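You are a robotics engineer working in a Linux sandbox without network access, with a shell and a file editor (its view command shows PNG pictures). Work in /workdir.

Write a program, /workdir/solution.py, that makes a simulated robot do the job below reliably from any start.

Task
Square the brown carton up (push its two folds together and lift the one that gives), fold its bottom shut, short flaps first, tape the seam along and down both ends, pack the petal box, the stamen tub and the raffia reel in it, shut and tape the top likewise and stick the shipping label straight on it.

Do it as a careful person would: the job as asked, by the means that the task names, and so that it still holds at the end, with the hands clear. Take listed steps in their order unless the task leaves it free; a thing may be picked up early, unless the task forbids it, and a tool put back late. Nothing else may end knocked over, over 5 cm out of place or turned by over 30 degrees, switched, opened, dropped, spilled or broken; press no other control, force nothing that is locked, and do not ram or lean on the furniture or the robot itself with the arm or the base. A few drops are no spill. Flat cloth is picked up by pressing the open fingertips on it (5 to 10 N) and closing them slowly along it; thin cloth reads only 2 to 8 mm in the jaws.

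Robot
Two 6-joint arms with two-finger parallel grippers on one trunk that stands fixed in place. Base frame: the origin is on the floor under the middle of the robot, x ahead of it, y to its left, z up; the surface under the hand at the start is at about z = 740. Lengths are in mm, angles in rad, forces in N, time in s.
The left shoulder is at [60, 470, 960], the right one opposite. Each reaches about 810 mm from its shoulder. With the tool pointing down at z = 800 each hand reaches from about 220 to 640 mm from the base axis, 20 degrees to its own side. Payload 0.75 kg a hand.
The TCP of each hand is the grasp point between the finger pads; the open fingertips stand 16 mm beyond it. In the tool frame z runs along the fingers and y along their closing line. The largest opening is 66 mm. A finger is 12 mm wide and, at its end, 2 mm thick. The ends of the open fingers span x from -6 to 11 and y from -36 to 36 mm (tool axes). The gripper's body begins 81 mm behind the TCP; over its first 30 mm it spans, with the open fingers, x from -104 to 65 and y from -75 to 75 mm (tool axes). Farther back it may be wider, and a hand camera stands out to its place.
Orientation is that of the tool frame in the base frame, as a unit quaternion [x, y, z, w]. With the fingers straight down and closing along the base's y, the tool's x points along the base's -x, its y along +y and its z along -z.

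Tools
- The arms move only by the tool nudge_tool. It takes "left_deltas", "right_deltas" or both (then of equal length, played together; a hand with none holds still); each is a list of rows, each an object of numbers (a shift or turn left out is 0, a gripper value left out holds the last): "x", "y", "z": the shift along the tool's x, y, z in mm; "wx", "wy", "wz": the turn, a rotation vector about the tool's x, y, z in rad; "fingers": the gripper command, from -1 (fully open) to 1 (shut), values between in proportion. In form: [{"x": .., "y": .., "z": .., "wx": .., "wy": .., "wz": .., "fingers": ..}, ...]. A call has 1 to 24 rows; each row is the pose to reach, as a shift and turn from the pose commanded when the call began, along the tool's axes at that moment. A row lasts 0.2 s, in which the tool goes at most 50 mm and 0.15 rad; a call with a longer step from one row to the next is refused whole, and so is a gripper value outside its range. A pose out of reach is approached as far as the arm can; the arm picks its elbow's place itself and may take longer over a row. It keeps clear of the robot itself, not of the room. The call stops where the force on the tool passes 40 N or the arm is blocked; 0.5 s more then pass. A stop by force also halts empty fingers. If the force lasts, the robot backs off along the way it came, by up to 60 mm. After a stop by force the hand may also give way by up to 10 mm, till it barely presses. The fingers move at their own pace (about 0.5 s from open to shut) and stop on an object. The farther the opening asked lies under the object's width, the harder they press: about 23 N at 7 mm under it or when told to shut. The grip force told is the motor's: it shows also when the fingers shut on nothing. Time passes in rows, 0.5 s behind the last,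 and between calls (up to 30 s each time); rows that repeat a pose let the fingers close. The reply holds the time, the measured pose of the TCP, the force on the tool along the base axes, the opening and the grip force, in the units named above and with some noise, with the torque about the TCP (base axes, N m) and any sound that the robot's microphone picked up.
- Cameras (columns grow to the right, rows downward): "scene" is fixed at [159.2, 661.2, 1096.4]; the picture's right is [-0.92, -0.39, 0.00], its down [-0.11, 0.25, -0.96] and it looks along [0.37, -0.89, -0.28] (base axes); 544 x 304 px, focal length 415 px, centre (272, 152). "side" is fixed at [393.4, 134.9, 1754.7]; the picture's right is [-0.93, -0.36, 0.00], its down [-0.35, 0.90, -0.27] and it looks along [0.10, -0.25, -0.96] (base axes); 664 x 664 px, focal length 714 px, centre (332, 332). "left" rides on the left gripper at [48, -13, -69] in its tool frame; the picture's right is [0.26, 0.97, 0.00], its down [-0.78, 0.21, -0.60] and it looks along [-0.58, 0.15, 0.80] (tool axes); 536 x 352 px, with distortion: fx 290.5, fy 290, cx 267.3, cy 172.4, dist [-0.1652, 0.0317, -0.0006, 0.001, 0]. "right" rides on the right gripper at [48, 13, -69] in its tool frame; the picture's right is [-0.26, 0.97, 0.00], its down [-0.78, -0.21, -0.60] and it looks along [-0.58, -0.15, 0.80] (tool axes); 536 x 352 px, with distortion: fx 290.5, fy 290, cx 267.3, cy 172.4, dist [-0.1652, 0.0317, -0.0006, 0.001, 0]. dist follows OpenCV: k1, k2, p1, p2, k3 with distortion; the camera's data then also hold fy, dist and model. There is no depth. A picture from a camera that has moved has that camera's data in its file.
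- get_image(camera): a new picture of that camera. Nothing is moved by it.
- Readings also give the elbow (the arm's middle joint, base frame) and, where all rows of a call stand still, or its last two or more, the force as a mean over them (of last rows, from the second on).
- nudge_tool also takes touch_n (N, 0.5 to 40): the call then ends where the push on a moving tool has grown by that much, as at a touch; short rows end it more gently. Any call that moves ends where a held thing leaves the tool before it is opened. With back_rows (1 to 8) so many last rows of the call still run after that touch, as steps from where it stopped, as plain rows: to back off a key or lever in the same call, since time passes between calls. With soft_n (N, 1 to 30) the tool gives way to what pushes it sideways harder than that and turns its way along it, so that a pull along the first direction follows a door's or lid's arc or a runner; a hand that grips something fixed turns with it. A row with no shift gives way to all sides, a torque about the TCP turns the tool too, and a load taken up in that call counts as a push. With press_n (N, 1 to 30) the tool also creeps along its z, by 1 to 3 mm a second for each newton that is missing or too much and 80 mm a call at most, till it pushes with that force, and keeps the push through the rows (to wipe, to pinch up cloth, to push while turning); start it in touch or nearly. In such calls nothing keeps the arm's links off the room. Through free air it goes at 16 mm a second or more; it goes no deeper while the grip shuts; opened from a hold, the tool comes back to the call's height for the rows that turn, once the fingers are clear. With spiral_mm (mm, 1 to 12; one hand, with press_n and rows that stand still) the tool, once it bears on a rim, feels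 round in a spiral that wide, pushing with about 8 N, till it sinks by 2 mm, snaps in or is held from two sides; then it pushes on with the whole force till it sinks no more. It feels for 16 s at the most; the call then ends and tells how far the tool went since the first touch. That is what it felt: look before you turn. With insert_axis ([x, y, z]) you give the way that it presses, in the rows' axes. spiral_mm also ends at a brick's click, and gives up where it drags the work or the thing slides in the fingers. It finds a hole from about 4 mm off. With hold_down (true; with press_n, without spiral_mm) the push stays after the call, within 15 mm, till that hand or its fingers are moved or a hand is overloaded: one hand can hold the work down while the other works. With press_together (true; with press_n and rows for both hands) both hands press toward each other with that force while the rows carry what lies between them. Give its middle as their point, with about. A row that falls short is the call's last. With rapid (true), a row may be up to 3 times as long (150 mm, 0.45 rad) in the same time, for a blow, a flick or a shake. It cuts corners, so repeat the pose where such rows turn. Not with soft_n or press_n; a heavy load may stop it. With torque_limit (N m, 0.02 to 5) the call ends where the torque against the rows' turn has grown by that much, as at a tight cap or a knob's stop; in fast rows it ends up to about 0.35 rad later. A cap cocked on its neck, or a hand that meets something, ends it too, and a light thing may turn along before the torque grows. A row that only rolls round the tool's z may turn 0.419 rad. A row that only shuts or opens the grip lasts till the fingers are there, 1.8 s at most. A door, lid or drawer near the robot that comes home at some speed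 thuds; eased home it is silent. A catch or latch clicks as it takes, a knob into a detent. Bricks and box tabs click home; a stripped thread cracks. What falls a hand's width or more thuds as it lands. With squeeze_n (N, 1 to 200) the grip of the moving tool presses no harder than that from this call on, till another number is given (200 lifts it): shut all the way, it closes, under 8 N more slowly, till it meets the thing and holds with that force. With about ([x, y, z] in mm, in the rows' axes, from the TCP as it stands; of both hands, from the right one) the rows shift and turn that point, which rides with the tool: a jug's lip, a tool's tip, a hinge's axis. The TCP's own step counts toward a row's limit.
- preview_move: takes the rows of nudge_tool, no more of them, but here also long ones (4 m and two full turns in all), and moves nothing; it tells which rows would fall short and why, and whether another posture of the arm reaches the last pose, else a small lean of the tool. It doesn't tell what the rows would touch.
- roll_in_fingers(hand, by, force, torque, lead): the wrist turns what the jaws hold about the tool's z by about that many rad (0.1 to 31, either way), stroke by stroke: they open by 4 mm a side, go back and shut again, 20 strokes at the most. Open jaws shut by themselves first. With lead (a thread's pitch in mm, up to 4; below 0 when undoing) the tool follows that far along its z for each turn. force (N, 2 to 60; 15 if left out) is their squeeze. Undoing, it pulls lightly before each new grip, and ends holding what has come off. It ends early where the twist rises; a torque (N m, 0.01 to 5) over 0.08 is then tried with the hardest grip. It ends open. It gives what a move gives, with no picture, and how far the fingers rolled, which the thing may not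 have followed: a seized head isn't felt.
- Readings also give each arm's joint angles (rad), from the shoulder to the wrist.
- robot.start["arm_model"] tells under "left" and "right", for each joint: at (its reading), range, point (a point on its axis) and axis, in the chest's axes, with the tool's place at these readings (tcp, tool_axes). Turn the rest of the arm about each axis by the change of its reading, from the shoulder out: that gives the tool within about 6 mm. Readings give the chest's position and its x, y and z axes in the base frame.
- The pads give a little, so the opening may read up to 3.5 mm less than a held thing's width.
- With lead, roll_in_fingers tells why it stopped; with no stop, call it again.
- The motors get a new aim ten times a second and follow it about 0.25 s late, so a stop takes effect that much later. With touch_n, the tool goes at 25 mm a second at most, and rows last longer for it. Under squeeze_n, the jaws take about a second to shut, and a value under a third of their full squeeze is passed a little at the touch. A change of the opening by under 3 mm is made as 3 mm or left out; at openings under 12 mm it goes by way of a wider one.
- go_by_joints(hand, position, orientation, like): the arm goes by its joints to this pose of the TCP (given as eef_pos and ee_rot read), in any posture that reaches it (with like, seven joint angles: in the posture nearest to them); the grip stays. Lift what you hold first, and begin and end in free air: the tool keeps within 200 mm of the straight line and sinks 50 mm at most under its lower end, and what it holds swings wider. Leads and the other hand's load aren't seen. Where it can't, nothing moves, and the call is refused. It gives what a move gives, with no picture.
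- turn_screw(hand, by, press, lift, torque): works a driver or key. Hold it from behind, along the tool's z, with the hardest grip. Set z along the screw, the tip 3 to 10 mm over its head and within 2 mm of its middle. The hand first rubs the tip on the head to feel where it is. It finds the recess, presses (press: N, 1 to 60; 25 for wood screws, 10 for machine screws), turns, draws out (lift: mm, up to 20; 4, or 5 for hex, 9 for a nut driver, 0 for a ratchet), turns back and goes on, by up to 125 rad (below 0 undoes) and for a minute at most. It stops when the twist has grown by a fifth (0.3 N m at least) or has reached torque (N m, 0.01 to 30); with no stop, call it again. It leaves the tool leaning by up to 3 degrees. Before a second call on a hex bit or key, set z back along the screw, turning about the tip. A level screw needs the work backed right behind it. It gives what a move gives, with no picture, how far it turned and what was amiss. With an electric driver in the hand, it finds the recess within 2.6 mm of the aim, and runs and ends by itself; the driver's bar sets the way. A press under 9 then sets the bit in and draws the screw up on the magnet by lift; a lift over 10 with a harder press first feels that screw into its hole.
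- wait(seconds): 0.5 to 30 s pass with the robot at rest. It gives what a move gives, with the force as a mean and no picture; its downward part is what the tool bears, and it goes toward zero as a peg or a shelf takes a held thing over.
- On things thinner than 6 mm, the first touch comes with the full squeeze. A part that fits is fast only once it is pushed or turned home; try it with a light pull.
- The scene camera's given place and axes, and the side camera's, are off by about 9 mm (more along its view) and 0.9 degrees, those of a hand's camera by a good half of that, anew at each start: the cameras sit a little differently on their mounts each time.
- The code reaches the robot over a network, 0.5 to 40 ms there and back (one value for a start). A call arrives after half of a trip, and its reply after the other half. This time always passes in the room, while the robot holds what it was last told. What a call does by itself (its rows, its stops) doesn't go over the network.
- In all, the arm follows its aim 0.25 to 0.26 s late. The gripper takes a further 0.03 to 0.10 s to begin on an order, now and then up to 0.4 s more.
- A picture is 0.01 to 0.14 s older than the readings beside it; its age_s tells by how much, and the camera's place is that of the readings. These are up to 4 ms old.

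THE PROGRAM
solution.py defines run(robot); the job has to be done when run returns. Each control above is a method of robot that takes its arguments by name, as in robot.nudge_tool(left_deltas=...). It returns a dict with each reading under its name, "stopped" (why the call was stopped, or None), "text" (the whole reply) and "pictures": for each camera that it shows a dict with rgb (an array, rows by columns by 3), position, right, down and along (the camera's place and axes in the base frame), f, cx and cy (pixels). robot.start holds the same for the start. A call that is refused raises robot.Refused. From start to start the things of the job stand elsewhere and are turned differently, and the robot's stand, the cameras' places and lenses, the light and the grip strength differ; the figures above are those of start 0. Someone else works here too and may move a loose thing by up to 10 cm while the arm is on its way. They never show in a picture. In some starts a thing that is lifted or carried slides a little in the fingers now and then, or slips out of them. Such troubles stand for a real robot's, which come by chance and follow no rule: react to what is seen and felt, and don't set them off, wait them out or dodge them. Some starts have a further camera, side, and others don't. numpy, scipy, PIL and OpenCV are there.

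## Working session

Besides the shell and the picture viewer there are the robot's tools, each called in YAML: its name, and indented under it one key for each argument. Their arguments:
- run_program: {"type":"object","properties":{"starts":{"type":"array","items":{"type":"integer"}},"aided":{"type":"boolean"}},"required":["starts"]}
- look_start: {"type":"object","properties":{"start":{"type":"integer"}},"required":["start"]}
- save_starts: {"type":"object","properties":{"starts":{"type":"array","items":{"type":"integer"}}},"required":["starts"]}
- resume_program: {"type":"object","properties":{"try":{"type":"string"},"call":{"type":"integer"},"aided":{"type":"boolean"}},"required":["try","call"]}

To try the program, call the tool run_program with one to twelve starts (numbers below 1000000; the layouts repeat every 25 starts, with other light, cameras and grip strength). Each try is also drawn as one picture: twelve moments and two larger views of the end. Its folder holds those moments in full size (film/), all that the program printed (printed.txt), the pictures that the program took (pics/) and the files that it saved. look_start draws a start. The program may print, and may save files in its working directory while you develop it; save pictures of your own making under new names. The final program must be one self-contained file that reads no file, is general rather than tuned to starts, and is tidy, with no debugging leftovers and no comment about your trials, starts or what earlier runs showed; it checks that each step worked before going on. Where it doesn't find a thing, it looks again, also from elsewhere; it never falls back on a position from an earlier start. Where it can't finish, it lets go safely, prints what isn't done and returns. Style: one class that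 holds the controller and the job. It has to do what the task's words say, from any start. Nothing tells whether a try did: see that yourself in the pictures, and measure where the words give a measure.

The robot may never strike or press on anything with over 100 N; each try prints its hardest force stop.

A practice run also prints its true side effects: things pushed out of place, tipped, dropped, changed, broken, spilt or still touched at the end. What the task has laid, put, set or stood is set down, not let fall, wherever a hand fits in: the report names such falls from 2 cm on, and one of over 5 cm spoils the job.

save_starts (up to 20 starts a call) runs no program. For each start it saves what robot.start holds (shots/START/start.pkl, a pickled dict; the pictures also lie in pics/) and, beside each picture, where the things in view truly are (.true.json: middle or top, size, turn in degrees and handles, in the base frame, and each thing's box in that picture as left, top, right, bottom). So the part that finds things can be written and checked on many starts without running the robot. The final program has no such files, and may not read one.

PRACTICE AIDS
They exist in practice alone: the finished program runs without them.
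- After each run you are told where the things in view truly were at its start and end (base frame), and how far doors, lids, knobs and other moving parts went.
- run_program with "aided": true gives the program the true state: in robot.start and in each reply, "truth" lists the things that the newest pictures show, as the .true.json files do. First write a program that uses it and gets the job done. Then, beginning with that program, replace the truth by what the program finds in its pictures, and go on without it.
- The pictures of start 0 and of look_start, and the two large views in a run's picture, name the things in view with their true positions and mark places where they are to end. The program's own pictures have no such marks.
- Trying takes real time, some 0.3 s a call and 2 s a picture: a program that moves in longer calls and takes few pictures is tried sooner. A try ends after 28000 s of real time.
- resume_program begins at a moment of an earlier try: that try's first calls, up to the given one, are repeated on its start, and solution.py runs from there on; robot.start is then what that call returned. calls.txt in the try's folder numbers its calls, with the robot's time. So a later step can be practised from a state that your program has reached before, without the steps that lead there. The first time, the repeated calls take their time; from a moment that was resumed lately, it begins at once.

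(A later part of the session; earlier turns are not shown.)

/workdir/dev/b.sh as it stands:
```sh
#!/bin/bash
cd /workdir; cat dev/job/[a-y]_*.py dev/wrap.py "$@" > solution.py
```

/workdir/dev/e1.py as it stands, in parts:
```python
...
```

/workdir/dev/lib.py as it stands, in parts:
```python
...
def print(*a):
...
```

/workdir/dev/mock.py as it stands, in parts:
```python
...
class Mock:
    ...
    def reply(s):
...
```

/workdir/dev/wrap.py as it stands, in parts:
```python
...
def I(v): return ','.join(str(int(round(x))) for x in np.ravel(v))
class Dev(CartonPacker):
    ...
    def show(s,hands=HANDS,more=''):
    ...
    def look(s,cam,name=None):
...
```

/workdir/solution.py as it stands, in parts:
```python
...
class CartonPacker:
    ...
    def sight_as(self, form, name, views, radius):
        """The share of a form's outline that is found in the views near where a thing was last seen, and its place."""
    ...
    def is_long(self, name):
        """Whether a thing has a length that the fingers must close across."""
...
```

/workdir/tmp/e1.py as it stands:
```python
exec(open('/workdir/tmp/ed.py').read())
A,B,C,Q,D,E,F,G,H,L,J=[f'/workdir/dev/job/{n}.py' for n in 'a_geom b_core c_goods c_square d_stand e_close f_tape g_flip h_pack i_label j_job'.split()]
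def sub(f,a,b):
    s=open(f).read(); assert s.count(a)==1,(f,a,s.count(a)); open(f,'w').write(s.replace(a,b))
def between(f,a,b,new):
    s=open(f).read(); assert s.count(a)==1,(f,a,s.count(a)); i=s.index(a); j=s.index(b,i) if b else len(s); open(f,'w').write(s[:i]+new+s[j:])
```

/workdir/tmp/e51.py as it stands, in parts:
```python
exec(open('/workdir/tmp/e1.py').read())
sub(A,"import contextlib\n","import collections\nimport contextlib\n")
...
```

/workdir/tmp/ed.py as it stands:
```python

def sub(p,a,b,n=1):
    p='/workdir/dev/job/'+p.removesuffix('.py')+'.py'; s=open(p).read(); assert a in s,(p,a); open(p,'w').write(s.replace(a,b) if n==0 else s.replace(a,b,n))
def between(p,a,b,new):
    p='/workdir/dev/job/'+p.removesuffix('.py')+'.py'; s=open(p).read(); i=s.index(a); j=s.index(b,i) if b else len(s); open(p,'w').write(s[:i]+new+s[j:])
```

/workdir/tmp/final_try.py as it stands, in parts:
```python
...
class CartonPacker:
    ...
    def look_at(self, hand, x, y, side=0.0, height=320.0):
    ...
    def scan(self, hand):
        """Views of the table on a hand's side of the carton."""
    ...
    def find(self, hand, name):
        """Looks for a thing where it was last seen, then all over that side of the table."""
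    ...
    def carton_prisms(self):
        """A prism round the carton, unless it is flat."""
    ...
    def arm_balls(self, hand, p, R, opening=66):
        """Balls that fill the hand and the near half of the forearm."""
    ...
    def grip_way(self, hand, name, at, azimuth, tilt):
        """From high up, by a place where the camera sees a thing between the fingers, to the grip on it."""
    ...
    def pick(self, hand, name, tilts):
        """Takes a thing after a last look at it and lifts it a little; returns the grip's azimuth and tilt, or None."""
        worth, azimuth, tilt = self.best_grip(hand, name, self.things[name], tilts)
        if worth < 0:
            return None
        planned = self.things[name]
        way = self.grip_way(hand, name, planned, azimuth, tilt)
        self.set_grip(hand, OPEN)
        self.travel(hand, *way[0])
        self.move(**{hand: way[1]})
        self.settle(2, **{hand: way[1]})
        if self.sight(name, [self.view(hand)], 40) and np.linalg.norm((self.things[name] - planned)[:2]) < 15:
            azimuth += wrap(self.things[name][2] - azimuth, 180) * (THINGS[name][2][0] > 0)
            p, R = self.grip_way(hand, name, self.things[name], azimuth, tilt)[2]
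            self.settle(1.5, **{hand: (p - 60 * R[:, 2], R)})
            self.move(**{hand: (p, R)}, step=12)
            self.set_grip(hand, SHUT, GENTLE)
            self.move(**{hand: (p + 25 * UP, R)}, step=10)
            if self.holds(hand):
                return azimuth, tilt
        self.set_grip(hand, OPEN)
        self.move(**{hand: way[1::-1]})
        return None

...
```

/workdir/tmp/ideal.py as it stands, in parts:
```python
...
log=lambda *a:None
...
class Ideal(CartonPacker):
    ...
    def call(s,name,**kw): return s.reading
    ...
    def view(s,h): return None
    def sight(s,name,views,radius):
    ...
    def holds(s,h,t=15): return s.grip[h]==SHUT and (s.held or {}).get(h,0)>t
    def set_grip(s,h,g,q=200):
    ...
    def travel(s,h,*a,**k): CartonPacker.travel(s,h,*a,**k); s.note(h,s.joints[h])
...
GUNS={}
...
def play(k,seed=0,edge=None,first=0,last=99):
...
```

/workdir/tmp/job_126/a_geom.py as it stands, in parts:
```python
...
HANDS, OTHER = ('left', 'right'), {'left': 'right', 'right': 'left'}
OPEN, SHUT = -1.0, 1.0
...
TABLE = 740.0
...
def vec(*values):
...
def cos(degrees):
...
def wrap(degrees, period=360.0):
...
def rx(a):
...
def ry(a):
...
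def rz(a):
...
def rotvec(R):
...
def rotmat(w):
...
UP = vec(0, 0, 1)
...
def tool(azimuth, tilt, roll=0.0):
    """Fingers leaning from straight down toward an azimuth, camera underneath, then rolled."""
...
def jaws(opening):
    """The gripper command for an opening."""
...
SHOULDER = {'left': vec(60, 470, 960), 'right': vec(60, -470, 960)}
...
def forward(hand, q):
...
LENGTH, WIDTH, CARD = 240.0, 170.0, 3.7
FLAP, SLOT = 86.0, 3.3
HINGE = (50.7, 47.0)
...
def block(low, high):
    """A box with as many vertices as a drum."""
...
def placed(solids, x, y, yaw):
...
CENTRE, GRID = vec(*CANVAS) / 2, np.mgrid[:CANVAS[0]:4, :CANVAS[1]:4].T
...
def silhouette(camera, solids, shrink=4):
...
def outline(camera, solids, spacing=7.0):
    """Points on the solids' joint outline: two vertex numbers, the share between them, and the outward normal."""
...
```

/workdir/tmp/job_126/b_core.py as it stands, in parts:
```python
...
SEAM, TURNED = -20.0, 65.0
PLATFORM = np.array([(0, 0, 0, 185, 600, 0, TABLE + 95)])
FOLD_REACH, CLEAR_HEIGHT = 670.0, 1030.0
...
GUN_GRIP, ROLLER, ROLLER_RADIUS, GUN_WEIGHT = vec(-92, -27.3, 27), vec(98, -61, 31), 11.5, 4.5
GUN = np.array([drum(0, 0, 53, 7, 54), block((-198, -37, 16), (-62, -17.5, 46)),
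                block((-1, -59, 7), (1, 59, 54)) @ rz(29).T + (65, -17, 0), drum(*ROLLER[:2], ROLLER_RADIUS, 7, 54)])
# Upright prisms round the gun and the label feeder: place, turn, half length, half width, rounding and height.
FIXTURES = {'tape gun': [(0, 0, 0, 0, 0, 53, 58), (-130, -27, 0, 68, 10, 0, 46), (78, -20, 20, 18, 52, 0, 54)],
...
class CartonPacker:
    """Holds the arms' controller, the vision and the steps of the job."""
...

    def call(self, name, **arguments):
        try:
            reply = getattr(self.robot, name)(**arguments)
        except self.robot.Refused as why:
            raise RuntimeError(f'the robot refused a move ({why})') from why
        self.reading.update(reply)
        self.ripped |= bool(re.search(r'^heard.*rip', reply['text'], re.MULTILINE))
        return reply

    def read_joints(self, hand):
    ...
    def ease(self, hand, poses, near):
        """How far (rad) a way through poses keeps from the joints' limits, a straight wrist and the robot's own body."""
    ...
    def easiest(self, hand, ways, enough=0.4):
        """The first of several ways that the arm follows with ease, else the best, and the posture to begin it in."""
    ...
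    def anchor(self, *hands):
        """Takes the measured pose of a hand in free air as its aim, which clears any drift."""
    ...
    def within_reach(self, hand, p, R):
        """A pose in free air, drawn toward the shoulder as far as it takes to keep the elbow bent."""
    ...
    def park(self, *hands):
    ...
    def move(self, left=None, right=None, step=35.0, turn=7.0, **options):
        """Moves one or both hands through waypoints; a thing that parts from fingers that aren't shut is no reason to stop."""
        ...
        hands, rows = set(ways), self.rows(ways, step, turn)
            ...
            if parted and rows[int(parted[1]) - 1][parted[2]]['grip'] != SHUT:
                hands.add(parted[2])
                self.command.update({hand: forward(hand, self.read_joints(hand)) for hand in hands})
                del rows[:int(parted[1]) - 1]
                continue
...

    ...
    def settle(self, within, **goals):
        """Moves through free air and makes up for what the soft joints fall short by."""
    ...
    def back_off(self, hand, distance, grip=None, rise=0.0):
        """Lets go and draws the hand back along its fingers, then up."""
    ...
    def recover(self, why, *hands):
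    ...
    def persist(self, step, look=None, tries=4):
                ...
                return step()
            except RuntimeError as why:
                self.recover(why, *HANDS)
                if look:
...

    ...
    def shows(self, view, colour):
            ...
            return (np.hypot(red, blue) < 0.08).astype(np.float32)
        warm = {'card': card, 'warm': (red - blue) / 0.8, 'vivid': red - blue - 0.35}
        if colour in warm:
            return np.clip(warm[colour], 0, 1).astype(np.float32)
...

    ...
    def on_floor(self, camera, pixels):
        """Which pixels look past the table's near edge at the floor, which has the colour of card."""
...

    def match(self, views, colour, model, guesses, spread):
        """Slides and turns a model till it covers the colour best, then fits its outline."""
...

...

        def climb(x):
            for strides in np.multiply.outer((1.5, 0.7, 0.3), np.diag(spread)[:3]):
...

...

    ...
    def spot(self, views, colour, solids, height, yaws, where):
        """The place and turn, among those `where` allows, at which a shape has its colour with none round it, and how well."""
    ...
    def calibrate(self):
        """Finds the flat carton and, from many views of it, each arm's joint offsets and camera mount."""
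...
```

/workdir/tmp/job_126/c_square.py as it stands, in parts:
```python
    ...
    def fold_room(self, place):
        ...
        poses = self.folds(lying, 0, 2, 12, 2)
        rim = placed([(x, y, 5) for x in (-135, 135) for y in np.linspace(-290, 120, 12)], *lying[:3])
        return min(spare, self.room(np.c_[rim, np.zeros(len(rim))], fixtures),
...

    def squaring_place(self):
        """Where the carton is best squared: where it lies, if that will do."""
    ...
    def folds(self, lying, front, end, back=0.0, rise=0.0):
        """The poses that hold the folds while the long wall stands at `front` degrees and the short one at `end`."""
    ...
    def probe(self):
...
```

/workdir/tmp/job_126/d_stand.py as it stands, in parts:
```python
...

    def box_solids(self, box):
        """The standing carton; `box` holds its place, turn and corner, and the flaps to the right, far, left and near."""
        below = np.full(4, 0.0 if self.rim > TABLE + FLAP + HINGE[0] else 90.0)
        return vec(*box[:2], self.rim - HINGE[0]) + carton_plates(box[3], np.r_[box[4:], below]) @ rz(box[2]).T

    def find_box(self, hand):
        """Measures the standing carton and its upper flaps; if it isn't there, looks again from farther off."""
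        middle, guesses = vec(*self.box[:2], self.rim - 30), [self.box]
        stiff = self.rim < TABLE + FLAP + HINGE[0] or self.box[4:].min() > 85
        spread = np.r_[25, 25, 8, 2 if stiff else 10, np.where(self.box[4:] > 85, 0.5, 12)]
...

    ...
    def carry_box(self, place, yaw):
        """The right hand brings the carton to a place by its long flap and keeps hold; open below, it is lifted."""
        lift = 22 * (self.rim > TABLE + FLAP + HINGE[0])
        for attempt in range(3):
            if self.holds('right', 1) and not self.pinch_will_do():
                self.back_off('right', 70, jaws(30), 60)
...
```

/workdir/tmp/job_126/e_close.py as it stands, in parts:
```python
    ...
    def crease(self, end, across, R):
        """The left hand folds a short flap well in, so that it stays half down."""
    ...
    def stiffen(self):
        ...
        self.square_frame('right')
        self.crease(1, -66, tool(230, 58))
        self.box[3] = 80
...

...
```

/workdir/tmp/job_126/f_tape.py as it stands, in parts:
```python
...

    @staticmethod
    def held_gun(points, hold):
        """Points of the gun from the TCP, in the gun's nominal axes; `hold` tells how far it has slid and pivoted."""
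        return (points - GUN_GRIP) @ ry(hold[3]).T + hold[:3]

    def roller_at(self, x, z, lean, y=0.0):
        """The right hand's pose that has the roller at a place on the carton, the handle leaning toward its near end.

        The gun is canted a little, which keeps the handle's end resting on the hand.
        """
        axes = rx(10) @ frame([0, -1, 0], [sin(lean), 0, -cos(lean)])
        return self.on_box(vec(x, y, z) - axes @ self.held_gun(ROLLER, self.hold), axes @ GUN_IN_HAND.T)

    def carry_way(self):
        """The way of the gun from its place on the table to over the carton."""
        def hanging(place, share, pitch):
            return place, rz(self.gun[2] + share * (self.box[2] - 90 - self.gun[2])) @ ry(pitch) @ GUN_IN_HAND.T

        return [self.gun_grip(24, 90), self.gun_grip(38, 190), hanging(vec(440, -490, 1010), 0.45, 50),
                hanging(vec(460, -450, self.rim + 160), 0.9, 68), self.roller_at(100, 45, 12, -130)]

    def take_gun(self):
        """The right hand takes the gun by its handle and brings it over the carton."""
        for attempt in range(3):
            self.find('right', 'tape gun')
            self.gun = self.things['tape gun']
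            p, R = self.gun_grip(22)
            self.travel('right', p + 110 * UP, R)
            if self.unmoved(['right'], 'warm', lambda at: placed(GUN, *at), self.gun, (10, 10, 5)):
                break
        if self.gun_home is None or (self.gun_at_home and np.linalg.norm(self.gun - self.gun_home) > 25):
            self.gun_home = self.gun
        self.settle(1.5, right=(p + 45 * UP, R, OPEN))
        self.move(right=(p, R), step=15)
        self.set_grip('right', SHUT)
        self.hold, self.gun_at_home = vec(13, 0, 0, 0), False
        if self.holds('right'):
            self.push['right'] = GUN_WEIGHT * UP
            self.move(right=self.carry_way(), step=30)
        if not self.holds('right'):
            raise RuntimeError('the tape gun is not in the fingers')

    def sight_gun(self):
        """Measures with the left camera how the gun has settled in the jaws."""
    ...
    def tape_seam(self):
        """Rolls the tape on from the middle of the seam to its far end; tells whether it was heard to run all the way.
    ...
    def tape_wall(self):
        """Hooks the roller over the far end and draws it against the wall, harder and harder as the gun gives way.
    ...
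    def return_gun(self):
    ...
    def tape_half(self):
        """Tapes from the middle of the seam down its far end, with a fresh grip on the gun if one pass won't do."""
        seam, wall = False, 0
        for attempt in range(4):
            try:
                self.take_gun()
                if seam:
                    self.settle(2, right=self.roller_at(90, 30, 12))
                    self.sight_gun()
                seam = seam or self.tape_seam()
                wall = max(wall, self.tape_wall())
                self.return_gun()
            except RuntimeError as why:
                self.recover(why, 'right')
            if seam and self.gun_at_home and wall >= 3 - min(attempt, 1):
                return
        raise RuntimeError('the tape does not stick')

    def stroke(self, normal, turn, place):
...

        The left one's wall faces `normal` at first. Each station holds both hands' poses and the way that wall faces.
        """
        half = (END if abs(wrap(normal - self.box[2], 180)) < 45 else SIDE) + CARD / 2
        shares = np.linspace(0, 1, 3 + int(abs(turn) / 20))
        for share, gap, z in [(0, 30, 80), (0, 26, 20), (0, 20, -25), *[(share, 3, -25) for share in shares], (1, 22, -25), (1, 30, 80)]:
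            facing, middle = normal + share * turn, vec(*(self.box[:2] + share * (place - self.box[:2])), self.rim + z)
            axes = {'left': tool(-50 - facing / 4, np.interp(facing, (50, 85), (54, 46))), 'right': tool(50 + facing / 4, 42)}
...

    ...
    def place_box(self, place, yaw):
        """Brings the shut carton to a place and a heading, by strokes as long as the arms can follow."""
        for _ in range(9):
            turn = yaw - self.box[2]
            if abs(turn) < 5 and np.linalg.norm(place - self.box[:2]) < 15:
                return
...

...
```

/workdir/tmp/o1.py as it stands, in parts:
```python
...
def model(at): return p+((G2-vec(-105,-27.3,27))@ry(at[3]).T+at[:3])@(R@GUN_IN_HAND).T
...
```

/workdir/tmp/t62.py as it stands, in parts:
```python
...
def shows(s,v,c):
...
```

```bash
cd /workdir && cat > tmp/e90.py <<'E'
exec(open('/workdir/tmp/e1.py').read())
# --- stops reset both arms
sub(B,"""                hands.add(parted[2])
                self.command.update({hand: forward(hand, self.read_joints(hand)) for hand in hands})
""","""                hands = set(HANDS)
""")
sub(B,"""        self.reading.update(reply)
""","""        self.reading.update(reply)
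        if reply['stopped']:
            self.command = {hand: forward(hand, self.read_joints(hand)) for hand in HANDS}
""")
sub(B,"""    def call(self, name, **arguments):
""","""    def call(self, name, **arguments):
        \"\"\"Calls a control of the robot; a stop sets both arms' commands to where they are.\"\"\"
""")
sub(B,"tries=4","tries=5")
# --- colours and cover
sub(B,"""        warm = {'card': card, 'warm': (red - blue) / 0.8, 'vivid': red - blue - 0.35}
""","""        warm = {'card': card, 'warm': (red - blue) / 0.8, 'vivid': red - blue - 0.35, 'red': (red + blue) / 0.6,
                'red or amber': np.maximum((red + blue) / 0.6, (-blue - 0.7) / 0.35)}
""")
between(B,"    def match(self","        def climb(x)",'''    def cover(self, views, colour):
        """A function that tells how well solids cover a colour in the views."""
        cameras = [self.camera(view) for view in views]
        evidence = [((2 * self.shows(view, colour) - 1) * self.clear(view, colour))[::4, ::4] for view in views]
        for seen, camera in zip(evidence, cameras):
            seen[self.on_floor(camera, GRID) & (seen > 0)] = 0
        return lambda solids: sum(seen[silhouette(camera, solids)].sum() for seen, camera in zip(evidence, cameras))

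    def match(self, views, colour, model, guesses, spread):
        """Slides and turns a model till it covers the colour best, then fits its outline."""
        cameras, covered = [self.camera(view) for view in views], self.cover(views, colour)

        def cover(x):
            return covered(model(x))

''')
sub(B,"""# Upright prisms round the gun""","""HANDLE_END = vec(-168, -27.3, 31)
# How a fallen gun may rest, by its roll about the handle: its pitch, and what its grey plate leaves to be seen.
GUN_RESTS = {0: (0, GUN), 180: (0, np.array([np.maximum(GUN[0], (-53, 8, 0)), np.minimum(GUN[1], (-88, 0, 54))])), -90: (-21, GUN), 90: (-7, GUN)}
# Upright prisms round the gun""")
# --- last look before a pick
sub(C,"""        if self.sight(name, [self.view(hand)], 40) and np.linalg.norm((self.things[name] - planned)[:2]) < 15:
            azimuth += wrap(self.things[name][2] - azimuth, 180) * self.is_long(name)
            p, R = self.grip_way(hand, name, self.things[name], azimuth, tilt)[2]
""","""        share, at = self.sight_as(self.forms[name], name, [self.view(hand)], 40)
        if at is not None and np.linalg.norm((at - planned)[:2]) < (15 if share > 0.38 else 10):
            self.things[name] = at
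            azimuth += wrap(at[2] - azimuth, 180) * self.is_long(name)
            p, R = self.grip_way(hand, name, at, azimuth, tilt)[2]
""")
sub(E,"self.crease(1, -66,","self.crease(1, -71,")
# --- the fallen gun
between(F,"    def take_gun(self):","        for attempt in range(3):\n            self.find('right', 'tape gun')",'''    @staticmethod
    def at_rest(points, roll):
        """Points of the gun where it rests rolled about its handle."""
        turn = ry(GUN_RESTS[roll][0]) @ rx(roll)
        return points @ turn.T - min((GUN @ turn.T)[..., 2].min(), 0) * UP

    def find_fallen_gun(self):
        """Finds the gun by its red handle; returns its roll about the handle and its place."""
        def spot_handle(views):
            return self.spot(views, 'red', block((-58, -13, 0), (58, 13, 0))[None], 38, range(-90, 90, 10), lambda x, y: y < 100)

        def rest(roll):
            solids = self.at_rest(GUN_RESTS[roll][1], roll)
            guesses = [(*((x, y, 0) - rz(turn) @ solids[1].mean(0))[:2], turn) for turn in (yaw, yaw + 180)]
            at, _, _ = self.match(views, 'red or amber', lambda at: placed(solids, *at), guesses, (8, 8, 5))
            return self.cover(views, 'red or amber')(placed(solids, *at)), roll, vec(*at[:2], wrap(at[2]))

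        views = [self.look_at('right', x, y, 0, 400) for x, y in itertools.product((440, 600), (-300, -450, -600))]
        (x, y, _), _ = spot_handle(views)
        views += [self.look_at('right', x, y, side, 380) for side in (-60, 0, 50)]
        (x, y, yaw), score = spot_handle(views)
        if score < 0.35:
            raise RuntimeError('the tape gun is not to be found')
        rests = list(map(rest, GUN_RESTS))
        log(' fallen', x, y, yaw, round(score, 2), rests)
        return max(rests)[1:]

    def ways_to_right(self, roll, at):
        """Ways to raise the fallen gun by its handle's end till it hangs, and to lay it down the right way round.

        It swivels between the pads. One that stands on edge is laid down on edge again and tipped onto its plate.
        """
        on_edge, grip = roll % 180 != 0, placed(self.at_rest(HANDLE_END, roll), *at)
        hang = vec(np.clip(self.gun_home[0] + 130, 590, 640), self.gun_home[1] - 27, TABLE + 312)
        for lean, tilt, yaw, flip in itertools.product((0, 18, -18, 33, -33), (0, 25, -25, 45, -45), (0, -25, 25), (0, 180)):
            first, last, ahead = wrap(at[2] - roll - 90 * on_edge + flip), wrap(yaw + flip), cos(flip)
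            R = rz(first) @ rx(lean) @ tool(0, tilt)
            p = vec(*grip[:2], max(grip[2], TABLE + 3 - 16 * R[2, 2] + 25 * abs(R[2, 1]) + 8 * abs(R[2, 0])))
            over, clear = (self.within_reach('right', vec(*xy, hang[2]), tool(first, tilt / 2)) for xy in (p[:2], (max(p[0], 400), hang[1])))
            down = [(hang + rz(yaw) @ vec(-back, 0, -sink), rz(yaw) @ rx(tip * on_edge) @ tool(flip, ahead * slope))
                    for back, sink, slope, tip in ((0, 0, 30, 0), (60, 40, 30, 0), (200, 72, 20, 0), (300, 142, 0, 0),
                                                   (300, 230, 0, 10), (300, 278 - 10 * on_edge, 0, 50))]
            yield [(p - 110 * R[:, 2], R), (p, R), (p + 90 * UP, R), over, clear,
                   self.within_reach('right', (clear[0] + hang) / 2, tool((first + last) / 2, 0)), *down]

    def right_gun(self):
        """Sees to it that the gun, once it has got away, lies on its plate, clear of the carton and handle first."""
        def room(way):
            return min(self.room(np.concatenate([self.arm_balls('right', *pose, 50) for pose in way[:2]]), prisms), 12)

        prisms = np.array([*self.carton_prisms(), *PLATFORM])
        for _ in range(4):
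            roll, at = self.find_fallen_gun()
            self.things['tape gun'] = x, y, yaw = at
            if roll == 0 and abs(yaw) < 40 and self.edge + 130 < x < max(self.gun_home[0] + 30, 620) and y < self.gun_home[1] + 70:
                return
            way, posture = self.easiest('right', sorted(self.ways_to_right(roll, at), key=room, reverse=True), 0.1)
            log(' righting', round(room(way)), way[1][0], way[1][1][:, 2])
            self.travel('right', *self.within_reach('right', vec(*way[0][0][:2], CLEAR_HEIGHT), way[0][1]), posture)
            self.settle(2, right=(*way[0], jaws(50)))
            self.move(right=way[1], step=12)
            self.set_grip('right', SHUT)
            self.probe()
            if self.holds('right'):
                self.push['right'] = GUN_WEIGHT / 2 * UP
                self.move(right=way[2:4], step=20)
                self.probe()
                self.move(right=way[4:7], step=20)
                self.probe()
                self.move(right=way[7:], step=20)
                self.probe()
            self.back_off('right', 80, OPEN, 120)
        raise RuntimeError('the tape gun is not to be had')

    def take_gun(self, needed):
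        """The right hand takes the gun by its handle and, if it is needed, brings it over the carton."""
        if not self.gun_at_home:
            self.right_gun()
''')
sub(F,"self.move(right=self.carry_way(), step=30)","self.move(right=self.carry_way()[:None if needed else 1], step=30)")
between(F,"        seam, wall = False, 0\n","            except RuntimeError as why:\n                self.recover(why, 'right')",'''        seam, wall = False, 0
        for attempt in range(5):
            try:
                needed = not seam or wall < 3
                if attempt:
                    self.move(left=())
                    self.find_box('right')
                self.take_gun(needed)
                if needed:
                    if seam:
                        self.settle(2, right=self.roller_at(90, 30, 12))
                        self.sight_gun()
                    seam = seam or self.tape_seam()
                    wall = max(wall, self.tape_wall())
                self.return_gun()
''')
# --- strokes
sub(F,"""        for share, gap, z in [(0, 30, 80), (0, 26, 20), (0, 20, -25), *[(share, 3, -25) for share in shares], (1, 22, -25), (1, 30, 80)]:
""","""        clamped = [(share, 3, -25) for share in shares]
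        if self.bottom_up and abs((place - self.box[:2]) @ rz(normal)[:2, 1]) > 15:
            clamped = [clamped[0], *[(share, 3, -18) for share in shares], clamped[-1]]
        for share, gap, z in [(0, 30, 80), (0, 26, 20), (0, 20, -25), *clamped, (1, 22, -25), (1, 30, 80)]:
""")
sub(F,"""        The left one's wall faces `normal` at first. Each station holds both hands' poses and the way that wall faces.
""","""        The left one's wall faces `normal` at first. Each station holds both hands' poses and the way that wall faces.
        The flaps that it stands on would dig in if it went along the clamped walls, so then it is lifted a little.
""")
sub(F,"""        for _ in range(9):
            turn = yaw - self.box[2]
            if abs(turn) < 5 and np.linalg.norm(place - self.box[:2]) < 15:""","""        for attempt in range(9):
            turn = yaw - self.box[2]
            if abs(turn) < 5 and np.linalg.norm(place - self.box[:2]) < max(15, 4 * attempt):""")
sub(D,"""    def box_solids(self, box):""","""    @property
    def bottom_up(self):
        \"\"\"Whether the carton stands on its open top flaps.\"\"\"
        return self.rim > TABLE + FLAP + HINGE[0]

    def box_solids(self, box):""")
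sub(D,"0.0 if self.rim > TABLE + FLAP + HINGE[0] else 90.0","0.0 if self.bottom_up else 90.0")
sub(D,"stiff = self.rim < TABLE + FLAP + HINGE[0] or","stiff = not self.bottom_up or")
sub(D,"lift = 22 * (self.rim > TABLE + FLAP + HINGE[0])","lift = 22 * self.bottom_up")
E
python3 tmp/e90.py; grep -n "def wrap" -A3 dev/job/a_geom.py; grep -n "^HINGE\|^FLAP\|^LENGTH\|^END\|^SIDE\|LENGTH, " dev/job/a_geom.py | head; cat tmp/ideal.py; grep -n "TABLE + FLAP + HINGE" dev/job/*.py
```

```text
36:def wrap(degrees, period=360.0):
37-    return (degrees + period / 2) % period - period / 2
38-
39-
159:LENGTH, WIDTH, CARD = 240.0, 170.0, 3.7
160:FLAP, SLOT = 86.0, 3.3
161:HINGE = (50.7, 47.0)
162:SIDE, END = (WIDTH + CARD) / 2, (LENGTH + CARD) / 2
171:    long, short = vec(LENGTH, 0, 0), WIDTH * vec(cos(corner), sin(corner), 0)
"""kinematic dry run of the whole job with ideal sight: reach and room per step"""
exec(open('/workdir/dev/off.py').read())
import time
L=pickle.load(open('/workdir/tmp/layouts.pkl','rb')); EDGE={0:346,1:254,5:298,16:250,2:258,3:346,4:250}
START=pickle.load(open('/workdir/shots/9/start.pkl','rb'))
log=lambda *a:None
class Bot:
    class Refused(Exception): pass
    start={k:v for k,v in START.items() if k!='pictures'}
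class Ideal(CartonPacker):
    def __init__(s,k,seed=0,edge=None):
        CartonPacker.__init__(s,Bot); s.rng=np.random.default_rng(seed); s.noise=1.0*(seed>0); s.rec=[]; s.anchor=lambda *a:None; s.reading.update(text='heard: rip snap',stopped=None)
        T=L[k]; xc,yc=T['brown carton']['centre'][:2]; s.lying=vec(xc,yc,wrap(T['brown carton']['yaw']+90),2); s.edge=edge or EDGE.get(k,350 if xc>495 else 300 if xc>450 else 250)
        s.true={n:vec(*T[n]['centre'][:2],wrap(T[n]['yaw'],180)) for n in GOODS}; s.true['label']=vec(*T['shipping label']['centre'][:2],T['shipping label']['yaw']+90)
        g=GUNS[k]; s.true['tape gun']=vec(*g)
        for h in HANDS: s.error[h]=s.noise*ERROR_SPREAD*s.rng.normal(size=15)*0.7
    def call(s,name,**kw): return s.reading
    def pose(s,h): return s.aim[h] if h in s.aim else CartonPacker.pose(s,h)
    def calibrate(s): s.park(*HANDS)
    def view(s,h): return None
    def sight(s,name,views,radius):
        if name in s.true: s.things[name]=s.true.pop(name)
        return True
    def spot_flat_carton(s,v): return s.lying[:3]
    def measure(s,views,colour,model,guesses,spread,least=0):
        g=np.array(guesses,float,ndmin=2)[0].copy()
        if model is lying_solids: g[3]=s.corner; g[:3]+=s.noise*s.rng.normal(size=3)*(3,3,1)
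        elif colour=='card': g[:3]+=s.noise*s.rng.uniform(-1,1,3)*(7,7,2.5)
        return g
    corner=2
    def gprobe(s): pass
    def drag_carton(s,place): CartonPacker.drag_carton(s,place); s.lying[:2]=place
    def break_open(s,rise): s.corner=68; return True
    def opening(s,h): return 66 if s.grip[h]<0 else 22
    held=None
    def holds(s,h,t=15): return s.grip[h]==SHUT and (s.held or {}).get(h,0)>t
    def set_grip(s,h,g,q=200):
        CartonPacker.set_grip(s,h,g,q); f=sys._getframe(1).f_code.co_name; s.held=s.held or {}
        s.held[h]=0 if g!=SHUT else 48 if f=='pick' else 22 if f=='take_gun' else 2.5
    def detour(s,h,g):
        r=CartonPacker.detour(s,h,g)
        if len(r)>1:
            f=sys._getframe(3); names=[]
            while f and len(names)<3: names.append(f.f_code.co_name); f=f.f_back
            s.det.append(f"{'<'.join(names[:2])}:{(s.joints[h][1]+g[1])/2-r[0][1]:.2f}")
        return r
    det=[]
    def persist(s,step,*a,**k): return step()
    def tape_ran(s): return True
    def let_go(s,*h): raise
    def lower(s,hand,most,stride=4): p,R=s.aim[hand]; s.move(**{hand:(p-most/2*UP,R)}); return True
    def note(s,h,q):
        f=sys._getframe(2)
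        while f.f_code.co_name in('move','both','settle','travel','rows','set_grip','back_off','look_from','park','<listcomp>','roll_to'): f=f.f_back
        s.rec.append((f.f_code.co_name,h,q))
    def travel(s,h,*a,**k): CartonPacker.travel(s,h,*a,**k); s.note(h,s.joints[h])
    def rows(s,*a):
        rows=CartonPacker.rows(s,*a)
        for r in rows:
            for h,st in r.items():
                if st['grip']!=SHUT and s.held: s.held[h]=0
            for h,st in r.items(): s.note(h,st['joints'])
        return rows
    def report(s,limit=0.065):
        worst={}
        for f,h,q in s.rec:
            r=q-s.error[h][:6]; m={'elbow':q[2]-0.35,'limit':min((r-LOWEST).min(),(HIGHEST-r).min()),'wrist':abs(q[4])}
            for kind,v in m.items():
                if v<limit: worst[f,h[0],kind]=min(v,worst.get((f,h[0],kind),9))
        s.rec=[]; return worst
GUNS={}
for k in range(25):
    ts=[t for n in (k,k+25) for f in glob.glob(f'/workdir/shots/{n}/pics/*.true.json') for t in (lambda j:j if isinstance(j,list) else j.get('things',[]))(__import__('json').load(open(f))) if t['name']=='red tape gun']
    xc,yc=L[k]['brown carton']['centre'][:2]
    GUNS[k]=(*(vec(*ts[0]['centre'][:2])+rz(ts[0]['yaw'])[:2,:2]@(44,14.7)),ts[0]['yaw']) if ts else (xc+110,yc-400,0)
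GUNS.update({0:(672,-559,-13),1:(626,-611,0),7:(514,-539,-7)})
def play(k,seed=0,edge=None,first=0,last=99):
    d=Ideal(k,seed,edge); o=[]
    for n,step in enumerate(f for _,fs in d.steps() for f in fs):
        if n>last: break
        try: step()
        except RuntimeError as e:
            o.append(f'{n}:FAIL '+'>'.join(f.name for f in traceback.extract_tb(e.__traceback__)[1:] if f.name not in('move','rows','stations'))+' '+str(e)[-17:]); break
        finally: o+=[f'{n}:{f}.{h}.{kind}={v:.2f}' for (f,h,kind),v in d.report().items()]
    return d,o
if __name__=='__main__':
    for k in (map(int,sys.argv[2:]) if sys.argv[2:] else range(25)):
        d,o=play(k,int(sys.argv[1])); print(k,I(d.work),I(GUNS[k]),*o,'DET',*sorted(set(d.det))); d.det.clear()
dev/job/d_stand.py:94:        return self.rim > TABLE + FLAP + HINGE[0]
```

```bash
cd /workdir && cat > tmp/t64.py <<'E'
__name__='x'
exec(open('/workdir/tmp/ideal.py').read())
def make(mx,my):
    def fold_room(self, place):
        lying, fixtures = np.r_[place, self.lying[2:]], self.fixtures()
        away = place + rz(lying[2])[:2, 1] * LENGTH / 2 - SHOULDER['left'][:2]
        spare = min(FOLD_REACH - np.linalg.norm(away), place[0] - max(self.edge + 95, 375)) * 0.7
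        if spare < -30: return spare
        poses = self.folds(lying, 0, 2, 12, 2)
        rim = placed([(x, y, 5) for x in (-mx, mx) for y in np.linspace(-290, my, 12)], *lying[:3])
        return min(spare, self.room(np.c_[rim, np.zeros(len(rim))], fixtures),
                   *(self.room(self.arm_balls(hand, *poses[hand][:2], 0), fixtures) - 3 * (hand == 'right') for hand in HANDS))
    return fold_room
for k in range(25):
    d,o=play(k,0,last=1); out=f'{k} {I(d.lying[:3])}'
    F=d.fixtures()[:1] if list(d.things)[0]=='label' else None
    for mx,my in ((135,120),(140,145)):
        Ideal.fold_room=make(mx,my); p=d.squaring_place()
        gap=next((g for g in range(0,120,5) if d.room(np.c_[placed([(x,y,5) for x in np.linspace(0,137,8) for y in (100+g,120+g)],*p,d.lying[2]),np.zeros(16)],F)<0),120)
        out+=f' | {I(p-d.lying[:2])} room {d.fold_room(p):.0f} gap {gap}'
    print(out,flush=True)
E
python3 tmp/t64.py
```

```text
0 514,-193,-12 | -50,60 room 15 gap 120 | -50,60 room 15 gap 120
1 392,-128,17 | 0,0 room 12 gap 120 | 0,0 room 12 gap 120
2 435,-215,0 | 0,30 room 11 gap 120 | 0,30 room 11 gap 120
3 535,-165,0 | -40,30 room 13 gap 120 | -40,30 room 13 gap 120
4 481,-191,3 | -10,30 room 13 gap 120 | -10,30 room 13 gap 120
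5 434,-282,27 | 0,80 room 13 gap 120 | 0,80 room 13 gap 120
6 499,-199,15 | -30,40 room 4 gap 120 | -20,10 room 2 gap 120
7 458,-187,1 | -40,10 room 13 gap 120 | -40,10 room 13 gap 120
8 395,-196,-1 | 0,0 room 14 gap 120 | 0,0 room 14 gap 120
9 433,-36,-14 | 0,0 room 24 gap 120 | 0,0 room 24 gap 120
10 485,-115,0 | 0,0 room 5 gap 120 | 0,0 room 5 gap 120
11 516,-50,4 | 0,0 room 4 gap 120 | 0,0 room 4 gap 120
12 476,-81,11 | 0,0 room 2 gap 120 | 0,0 room 2 gap 120
13 484,-89,4 | 0,0 room 4 gap 120 | 0,0 room 4 gap 120
14 447,-156,2 | 0,0 room 18 gap 120 | 0,0 room 18 gap 120
15 500,-205,-15 | -30,80 room 13 gap 120 | -30,80 room 13 gap 120
16 403,-209,30 | 0,0 room 13 gap 120 | 0,0 room 13 gap 120
17 507,-146,-6 | -40,0 room 14 gap 120 | -40,0 room 14 gap 120
18 388,-218,0 | 0,0 room 9 gap 120 | 0,0 room 9 gap 120
19 385,-165,0 | 0,0 room 7 gap 120 | 0,0 room 7 gap 120
20 489,-201,11 | -40,30 room 14 gap 120 | -40,30 room 14 gap 120
21 452,-134,25 | 0,0 room 6 gap 120 | 0,0 room 6 gap 120
22 435,-15,0 | 0,0 room 5 gap 120 | 0,0 room 5 gap 120
23 531,-194,-4 | -70,40 room 11 gap 120 | -70,40 room 11 gap 120
24 435,-107,8 | 0,0 room 2 gap 120 | 0,0 room 2 gap 120
```

```bash
cd /workdir && cat > tmp/e91.py <<'E'
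exec(open('/workdir/tmp/e1.py').read())
sub(Q,"for x in (-135, 135) for y in np.linspace(-290, 120, 12)]","for x in (-140, 140) for y in np.linspace(-290, 145, 12)]")
E
python3 tmp/e91.py; cat > tmp/t65.py <<'E'
__name__='x'
exec(open('/workdir/tmp/ideal.py').read())
rng=np.random.default_rng(1)
for k in range(36):
    lay=[0,1,7,14,8,5][k%6]
    d,o=play(lay,0,last=1); d.lying=None; d.box=vec(*d.work,SEAM,90,90,90,90,90); d.gun_home=vec(*GUNS[lay])
    roll=[0,180,-90,90][rng.integers(4)]; at=vec(rng.uniform(d.edge+60,600),rng.uniform(-580,-350),rng.uniform(-180,180))
    prisms=np.array([*d.carton_prisms(),*PLATFORM])
    g=placed(d.at_rest(HANDLE_END,roll),*at)
    if d.room(np.r_[g,0][None],prisms)<20: continue
    room=lambda way:min(d.room(np.concatenate([d.arm_balls('right',*pose,50) for pose in way[:2]]),prisms),12)
    t=time.time()
    try:
        way,post=d.easiest('right',sorted(d.ways_to_right(roll,at),key=room,reverse=True),0.1)
        print(lay,roll,I(at),'grip',I(g),'room',round(room(way)),'z',way[1][1][:,2],'ease',round(d.ease('right',way,post),2),post,'end',I(way[-1][0]),round(time.time()-t),flush=True)
    except RuntimeError as e: print(lay,roll,I(at),'grip',I(g),'FAIL',round(time.time()-t))
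E
python3 tmp/t65.py
```

```text
0 180 590,-547,162 grip 741,-626,763 room 12 z [ 0.7 -0.2 -0.7] ease 0.13 [-0.2  0.7  1.5 -0.5  0.2  0.6] end 340,-586,774 0
1 -90 403,-483,118 grip 454,-644,760 room 12 z [ 0.  0. -1.] ease 0.34 [-0.4  0.4  1.7 -0.   1.1 -2.5] end 340,-638,784 0
7 180 492,-574,91 grip 468,-742,763 room 12 z [ 0.  0. -1.] ease 0.39 [-0.6  0.6  1.4  0.   1.2  1. ] end 340,-566,774 0
14 180 466,-504,104 grip 480,-674,763 room 12 z [ 0.  0. -1.] ease 0.37 [-0.5  0.5  1.5  0.   1.1  0.9] end 340,-583,774 0
8 0 442,-549,-35 grip 288,-475,771 room 12 z [ 0.  0. -1.] ease 0.41 [-0.  -0.2  2.5  0.   0.9  0.6] end 335,-623,774 0
5 180 407,-520,90 grip 380,-688,763 room 12 z [ 0.  0. -1.] ease 0.43 [-0.6  0.3  1.9  0.   1.   1. ] end 340,-643,774 0
0 0 500,-354,166 grip 670,-368,771 room 12 z [ 0.4 -0.1 -0.9] ease 0.17 [ 0.3  0.6  1.3 -0.3  0.8  0.7] end 340,-586,774 0
1 180 521,-456,-80 grip 520,-285,763 room 12 z [-0.1  0.7 -0.7] ease 0.18 [-0.1  0.7  1.4  0.8  1.3 -2.1] end 340,-638,774 0
7 -90 593,-461,-138 grip 738,-374,760 room 12 z [ 0.7  0.3 -0.7] ease 0.18 [0.  0.7 1.6 1.2 0.3 1.2] end 340,-566,784 0
14 0 491,-401,41 grip 381,-532,771 room 12 z [ 0.  0. -1.] ease 0.49 [-0.2  0.1  2.1 -0.   1.  -0.9] end 340,-583,774 0
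5 90 373,-432,127 grip 496,-544,753 room 12 z [ 0.  0. -1.] ease 0.37 [-0.2  0.4  1.6  0.   1.1  0.8] end 340,-643,784 0
0 0 456,-387,3 grip 290,-424,771 room 12 z [ 0.  0. -1.] ease 0.42 [ 0.2 -0.2  2.4  0.   0.9  0.1] end 340,-586,774 0
1 -90 460,-407,-127 grip 585,-292,760 room 12 z [ 0.  0. -1.] ease 0.26 [0.3 0.8 0.9 0.  1.4 2.5] end 340,-638,784 0
7 -90 524,-399,-111 grip 613,-255,760 room 12 z [ 0.2  0.4 -0.9] ease 0.13 [ 0.2  0.7  1.3  0.4  1.  -1.2] end 340,-566,784 0
14 90 543,-536,-151 grip 670,-429,753 room 12 z [ 0.4  0.2 -0.9] ease 0.29 [-0.   0.6  1.4  0.3  0.8 -0.7] end 340,-583,784 0
8 0 560,-378,-10 grip 390,-376,771 room 12 z [ 0.  0. -1.] ease 0.46 [0.3 0.1 2.1 0.  1.  0.5] end 335,-623,774 0
5 90 424,-578,52 grip 349,-727,753 room 12 z [ 0.  0. -1.] ease 0.43 [-0.7  0.3  1.9  0.   1.   1.5] end 340,-643,784 0
0 180 568,-515,-103 grip 631,-357,763 room 12 z [ 0.  0. -1.] ease 0.13 [ 0.2  1.   0.6 -0.   1.6 -1.2] end 340,-586,774 0
1 -90 497,-395,167 grip 652,-463,760 room 12 z [ 0.4 -0.1 -0.9] ease 0.27 [ 0.1  0.5  1.5 -0.2  0.7  0.4] end 340,-638,784 0
7 90 476,-374,-28 grip 317,-325,753 room 12 z [ 0.  0. -1.] ease 0.12 [ 0.5  0.   2.2 -0.   0.9 -2.1] end 340,-566,784 0
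14 0 481,-574,62 grip 427,-736,771 room 12 z [ 0.  0. -1.] ease 0.45 [-0.6  0.4  1.6 -0.   1.1 -1.7] end 340,-583,774 0
8 180 550,-376,58 grip 437,-504,763 room 12 z [ 0.  0. -1.] ease 0.4 [-0.1  0.2  1.9  0.   1.   2. ] end 335,-623,774 0
1 90 421,-507,69 grip 391,-671,753 room 12 z [ 0.  0. -1.] ease 0.44 [-0.5  0.3  1.9  0.   1.   1.4] end 340,-638,784 0
7 -90 455,-579,-86 grip 473,-410,760 room 12 z [ 0.  0. -1.] ease 0.38 [0.1 0.3 1.8 0.  1.  1.6] end 340,-566,784 0
14 0 432,-556,48 grip 340,-699,771 room 12 z [ 0.  0. -1.] ease 0.49 [-0.7  0.2  2.  -0.   1.  -1.5] end 340,-583,774 0
8 90 520,-430,-25 grip 359,-389,753 room 12 z [ 0.  0. -1.] ease 0.25 [0.3 0.1 2.2 0.  0.9 0.7] end 335,-623,784 0
5 180 568,-435,112 grip 605,-601,763 room 12 z [ 0.  0. -1.] ease 0.24 [-0.2  0.8  0.9  0.   1.4  1. ] end 340,-643,774 0
0 180 511,-535,179 grip 679,-566,763 room 12 z [ 0.4 -0.  -0.9] ease 0.27 [-0.2  0.6  1.4  0.1  0.7 -0.2] end 340,-586,774 0
1 180 384,-521,-154 grip 546,-471,763 room 12 z [ 0.  0. -1.] ease 0.37 [-0.   0.6  1.4 -0.   1.2 -0.5] end 340,-638,774 0
7 90 543,-419,-134 grip 634,-280,753 room 12 z [ 0.3  0.3 -0.9] ease 0.31 [ 0.2  0.6  1.4  0.3  0.8 -0.8] end 340,-566,784 0
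14 180 419,-483,59 grip 310,-614,763 room 12 z [ 0.  0. -1.] ease 0.49 [-0.5 -0.   2.3  0.   0.9  1.6] end 340,-583,774 0
8 -90 480,-387,82 grip 425,-547,760 room 12 z [ 0.  0. -1.] ease 0.42 [-0.2  0.2  1.9 -0.   1.  -1.6] end 335,-623,784 0
5 180 446,-477,-48 grip 353,-334,763 room 12 z [ 0.  0. -1.] ease 0.27 [ 0.4  0.1  2.1 -0.   0.9 -1.9] end 340,-643,774 0
```

```bash
cd /workdir && cat > dev/drop.py <<'E'
def gun(d):
    t=d.truth['red tape gun']; return f"{I(t['centre'])} yaw {t['yaw']} tilt {t['tilt']}"+('' if t['n']>=d.n-1 else ' STALE')
def probe(s):
    s.look('side' if 'side' in s.has else 'scene',f'p{s.n}'); s.show(['right'],gun(s))
def main(robot):
    d=Dev(robot); d.calibrate(); Dev.probe=probe
    x,y=d.middle=d.lying[:2]; d.work=vec(max(d.edge+100,410),-135); d.things={'label':vec(x+110,y+290,0),'tape gun':vec(x+110,y-400,0)}; d.loose=[]
    d.sight('tape gun',d.scan('right'),330); d.box=vec(*d.work,SEAM,90,90,90,90,90)
    rng=np.random.default_rng(int(abs(x*1000))); full=lambda: CartonPacker.carry_way(d)
    for k in range(DROPS+1):
        back=k%2; at=rng.uniform(1.5,3.0)
        def part(u):
            w=full(); i=int(u); (p0,R0,*_),(p1,R1,*_)=w[i],w[i+1]; s=u-i
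            return p0+s*(p1-p0),R0@rotmat(s*rotvec(R0.T@R1))
        Dev.carry_way=(lambda s: full()[:4]) if back else (lambda s: full()[:2])
        d.take_gun(k<DROPS); log('TAKEN',d.n,d.gun); d.gun=d.gun_home
        if k==DROPS: d.return_gun(); d.probe(); return
        way=([full()[2]]*(at<2) if back else [full()[2]]*(at>2))+[part(at),(*part(at+(-0.4 if back else 0.4)),OPEN)]
        d.move(right=way,step=30); d.push['right']=np.zeros(3); d.anchor('right')
        d.park('right'); d.gun_at_home=False; d.probe()
        log('DROP',back,round(at,2),gun(d))
DROPS=3
E
bash dev/b.sh dev/drop.py
```

```text
(no output)
```

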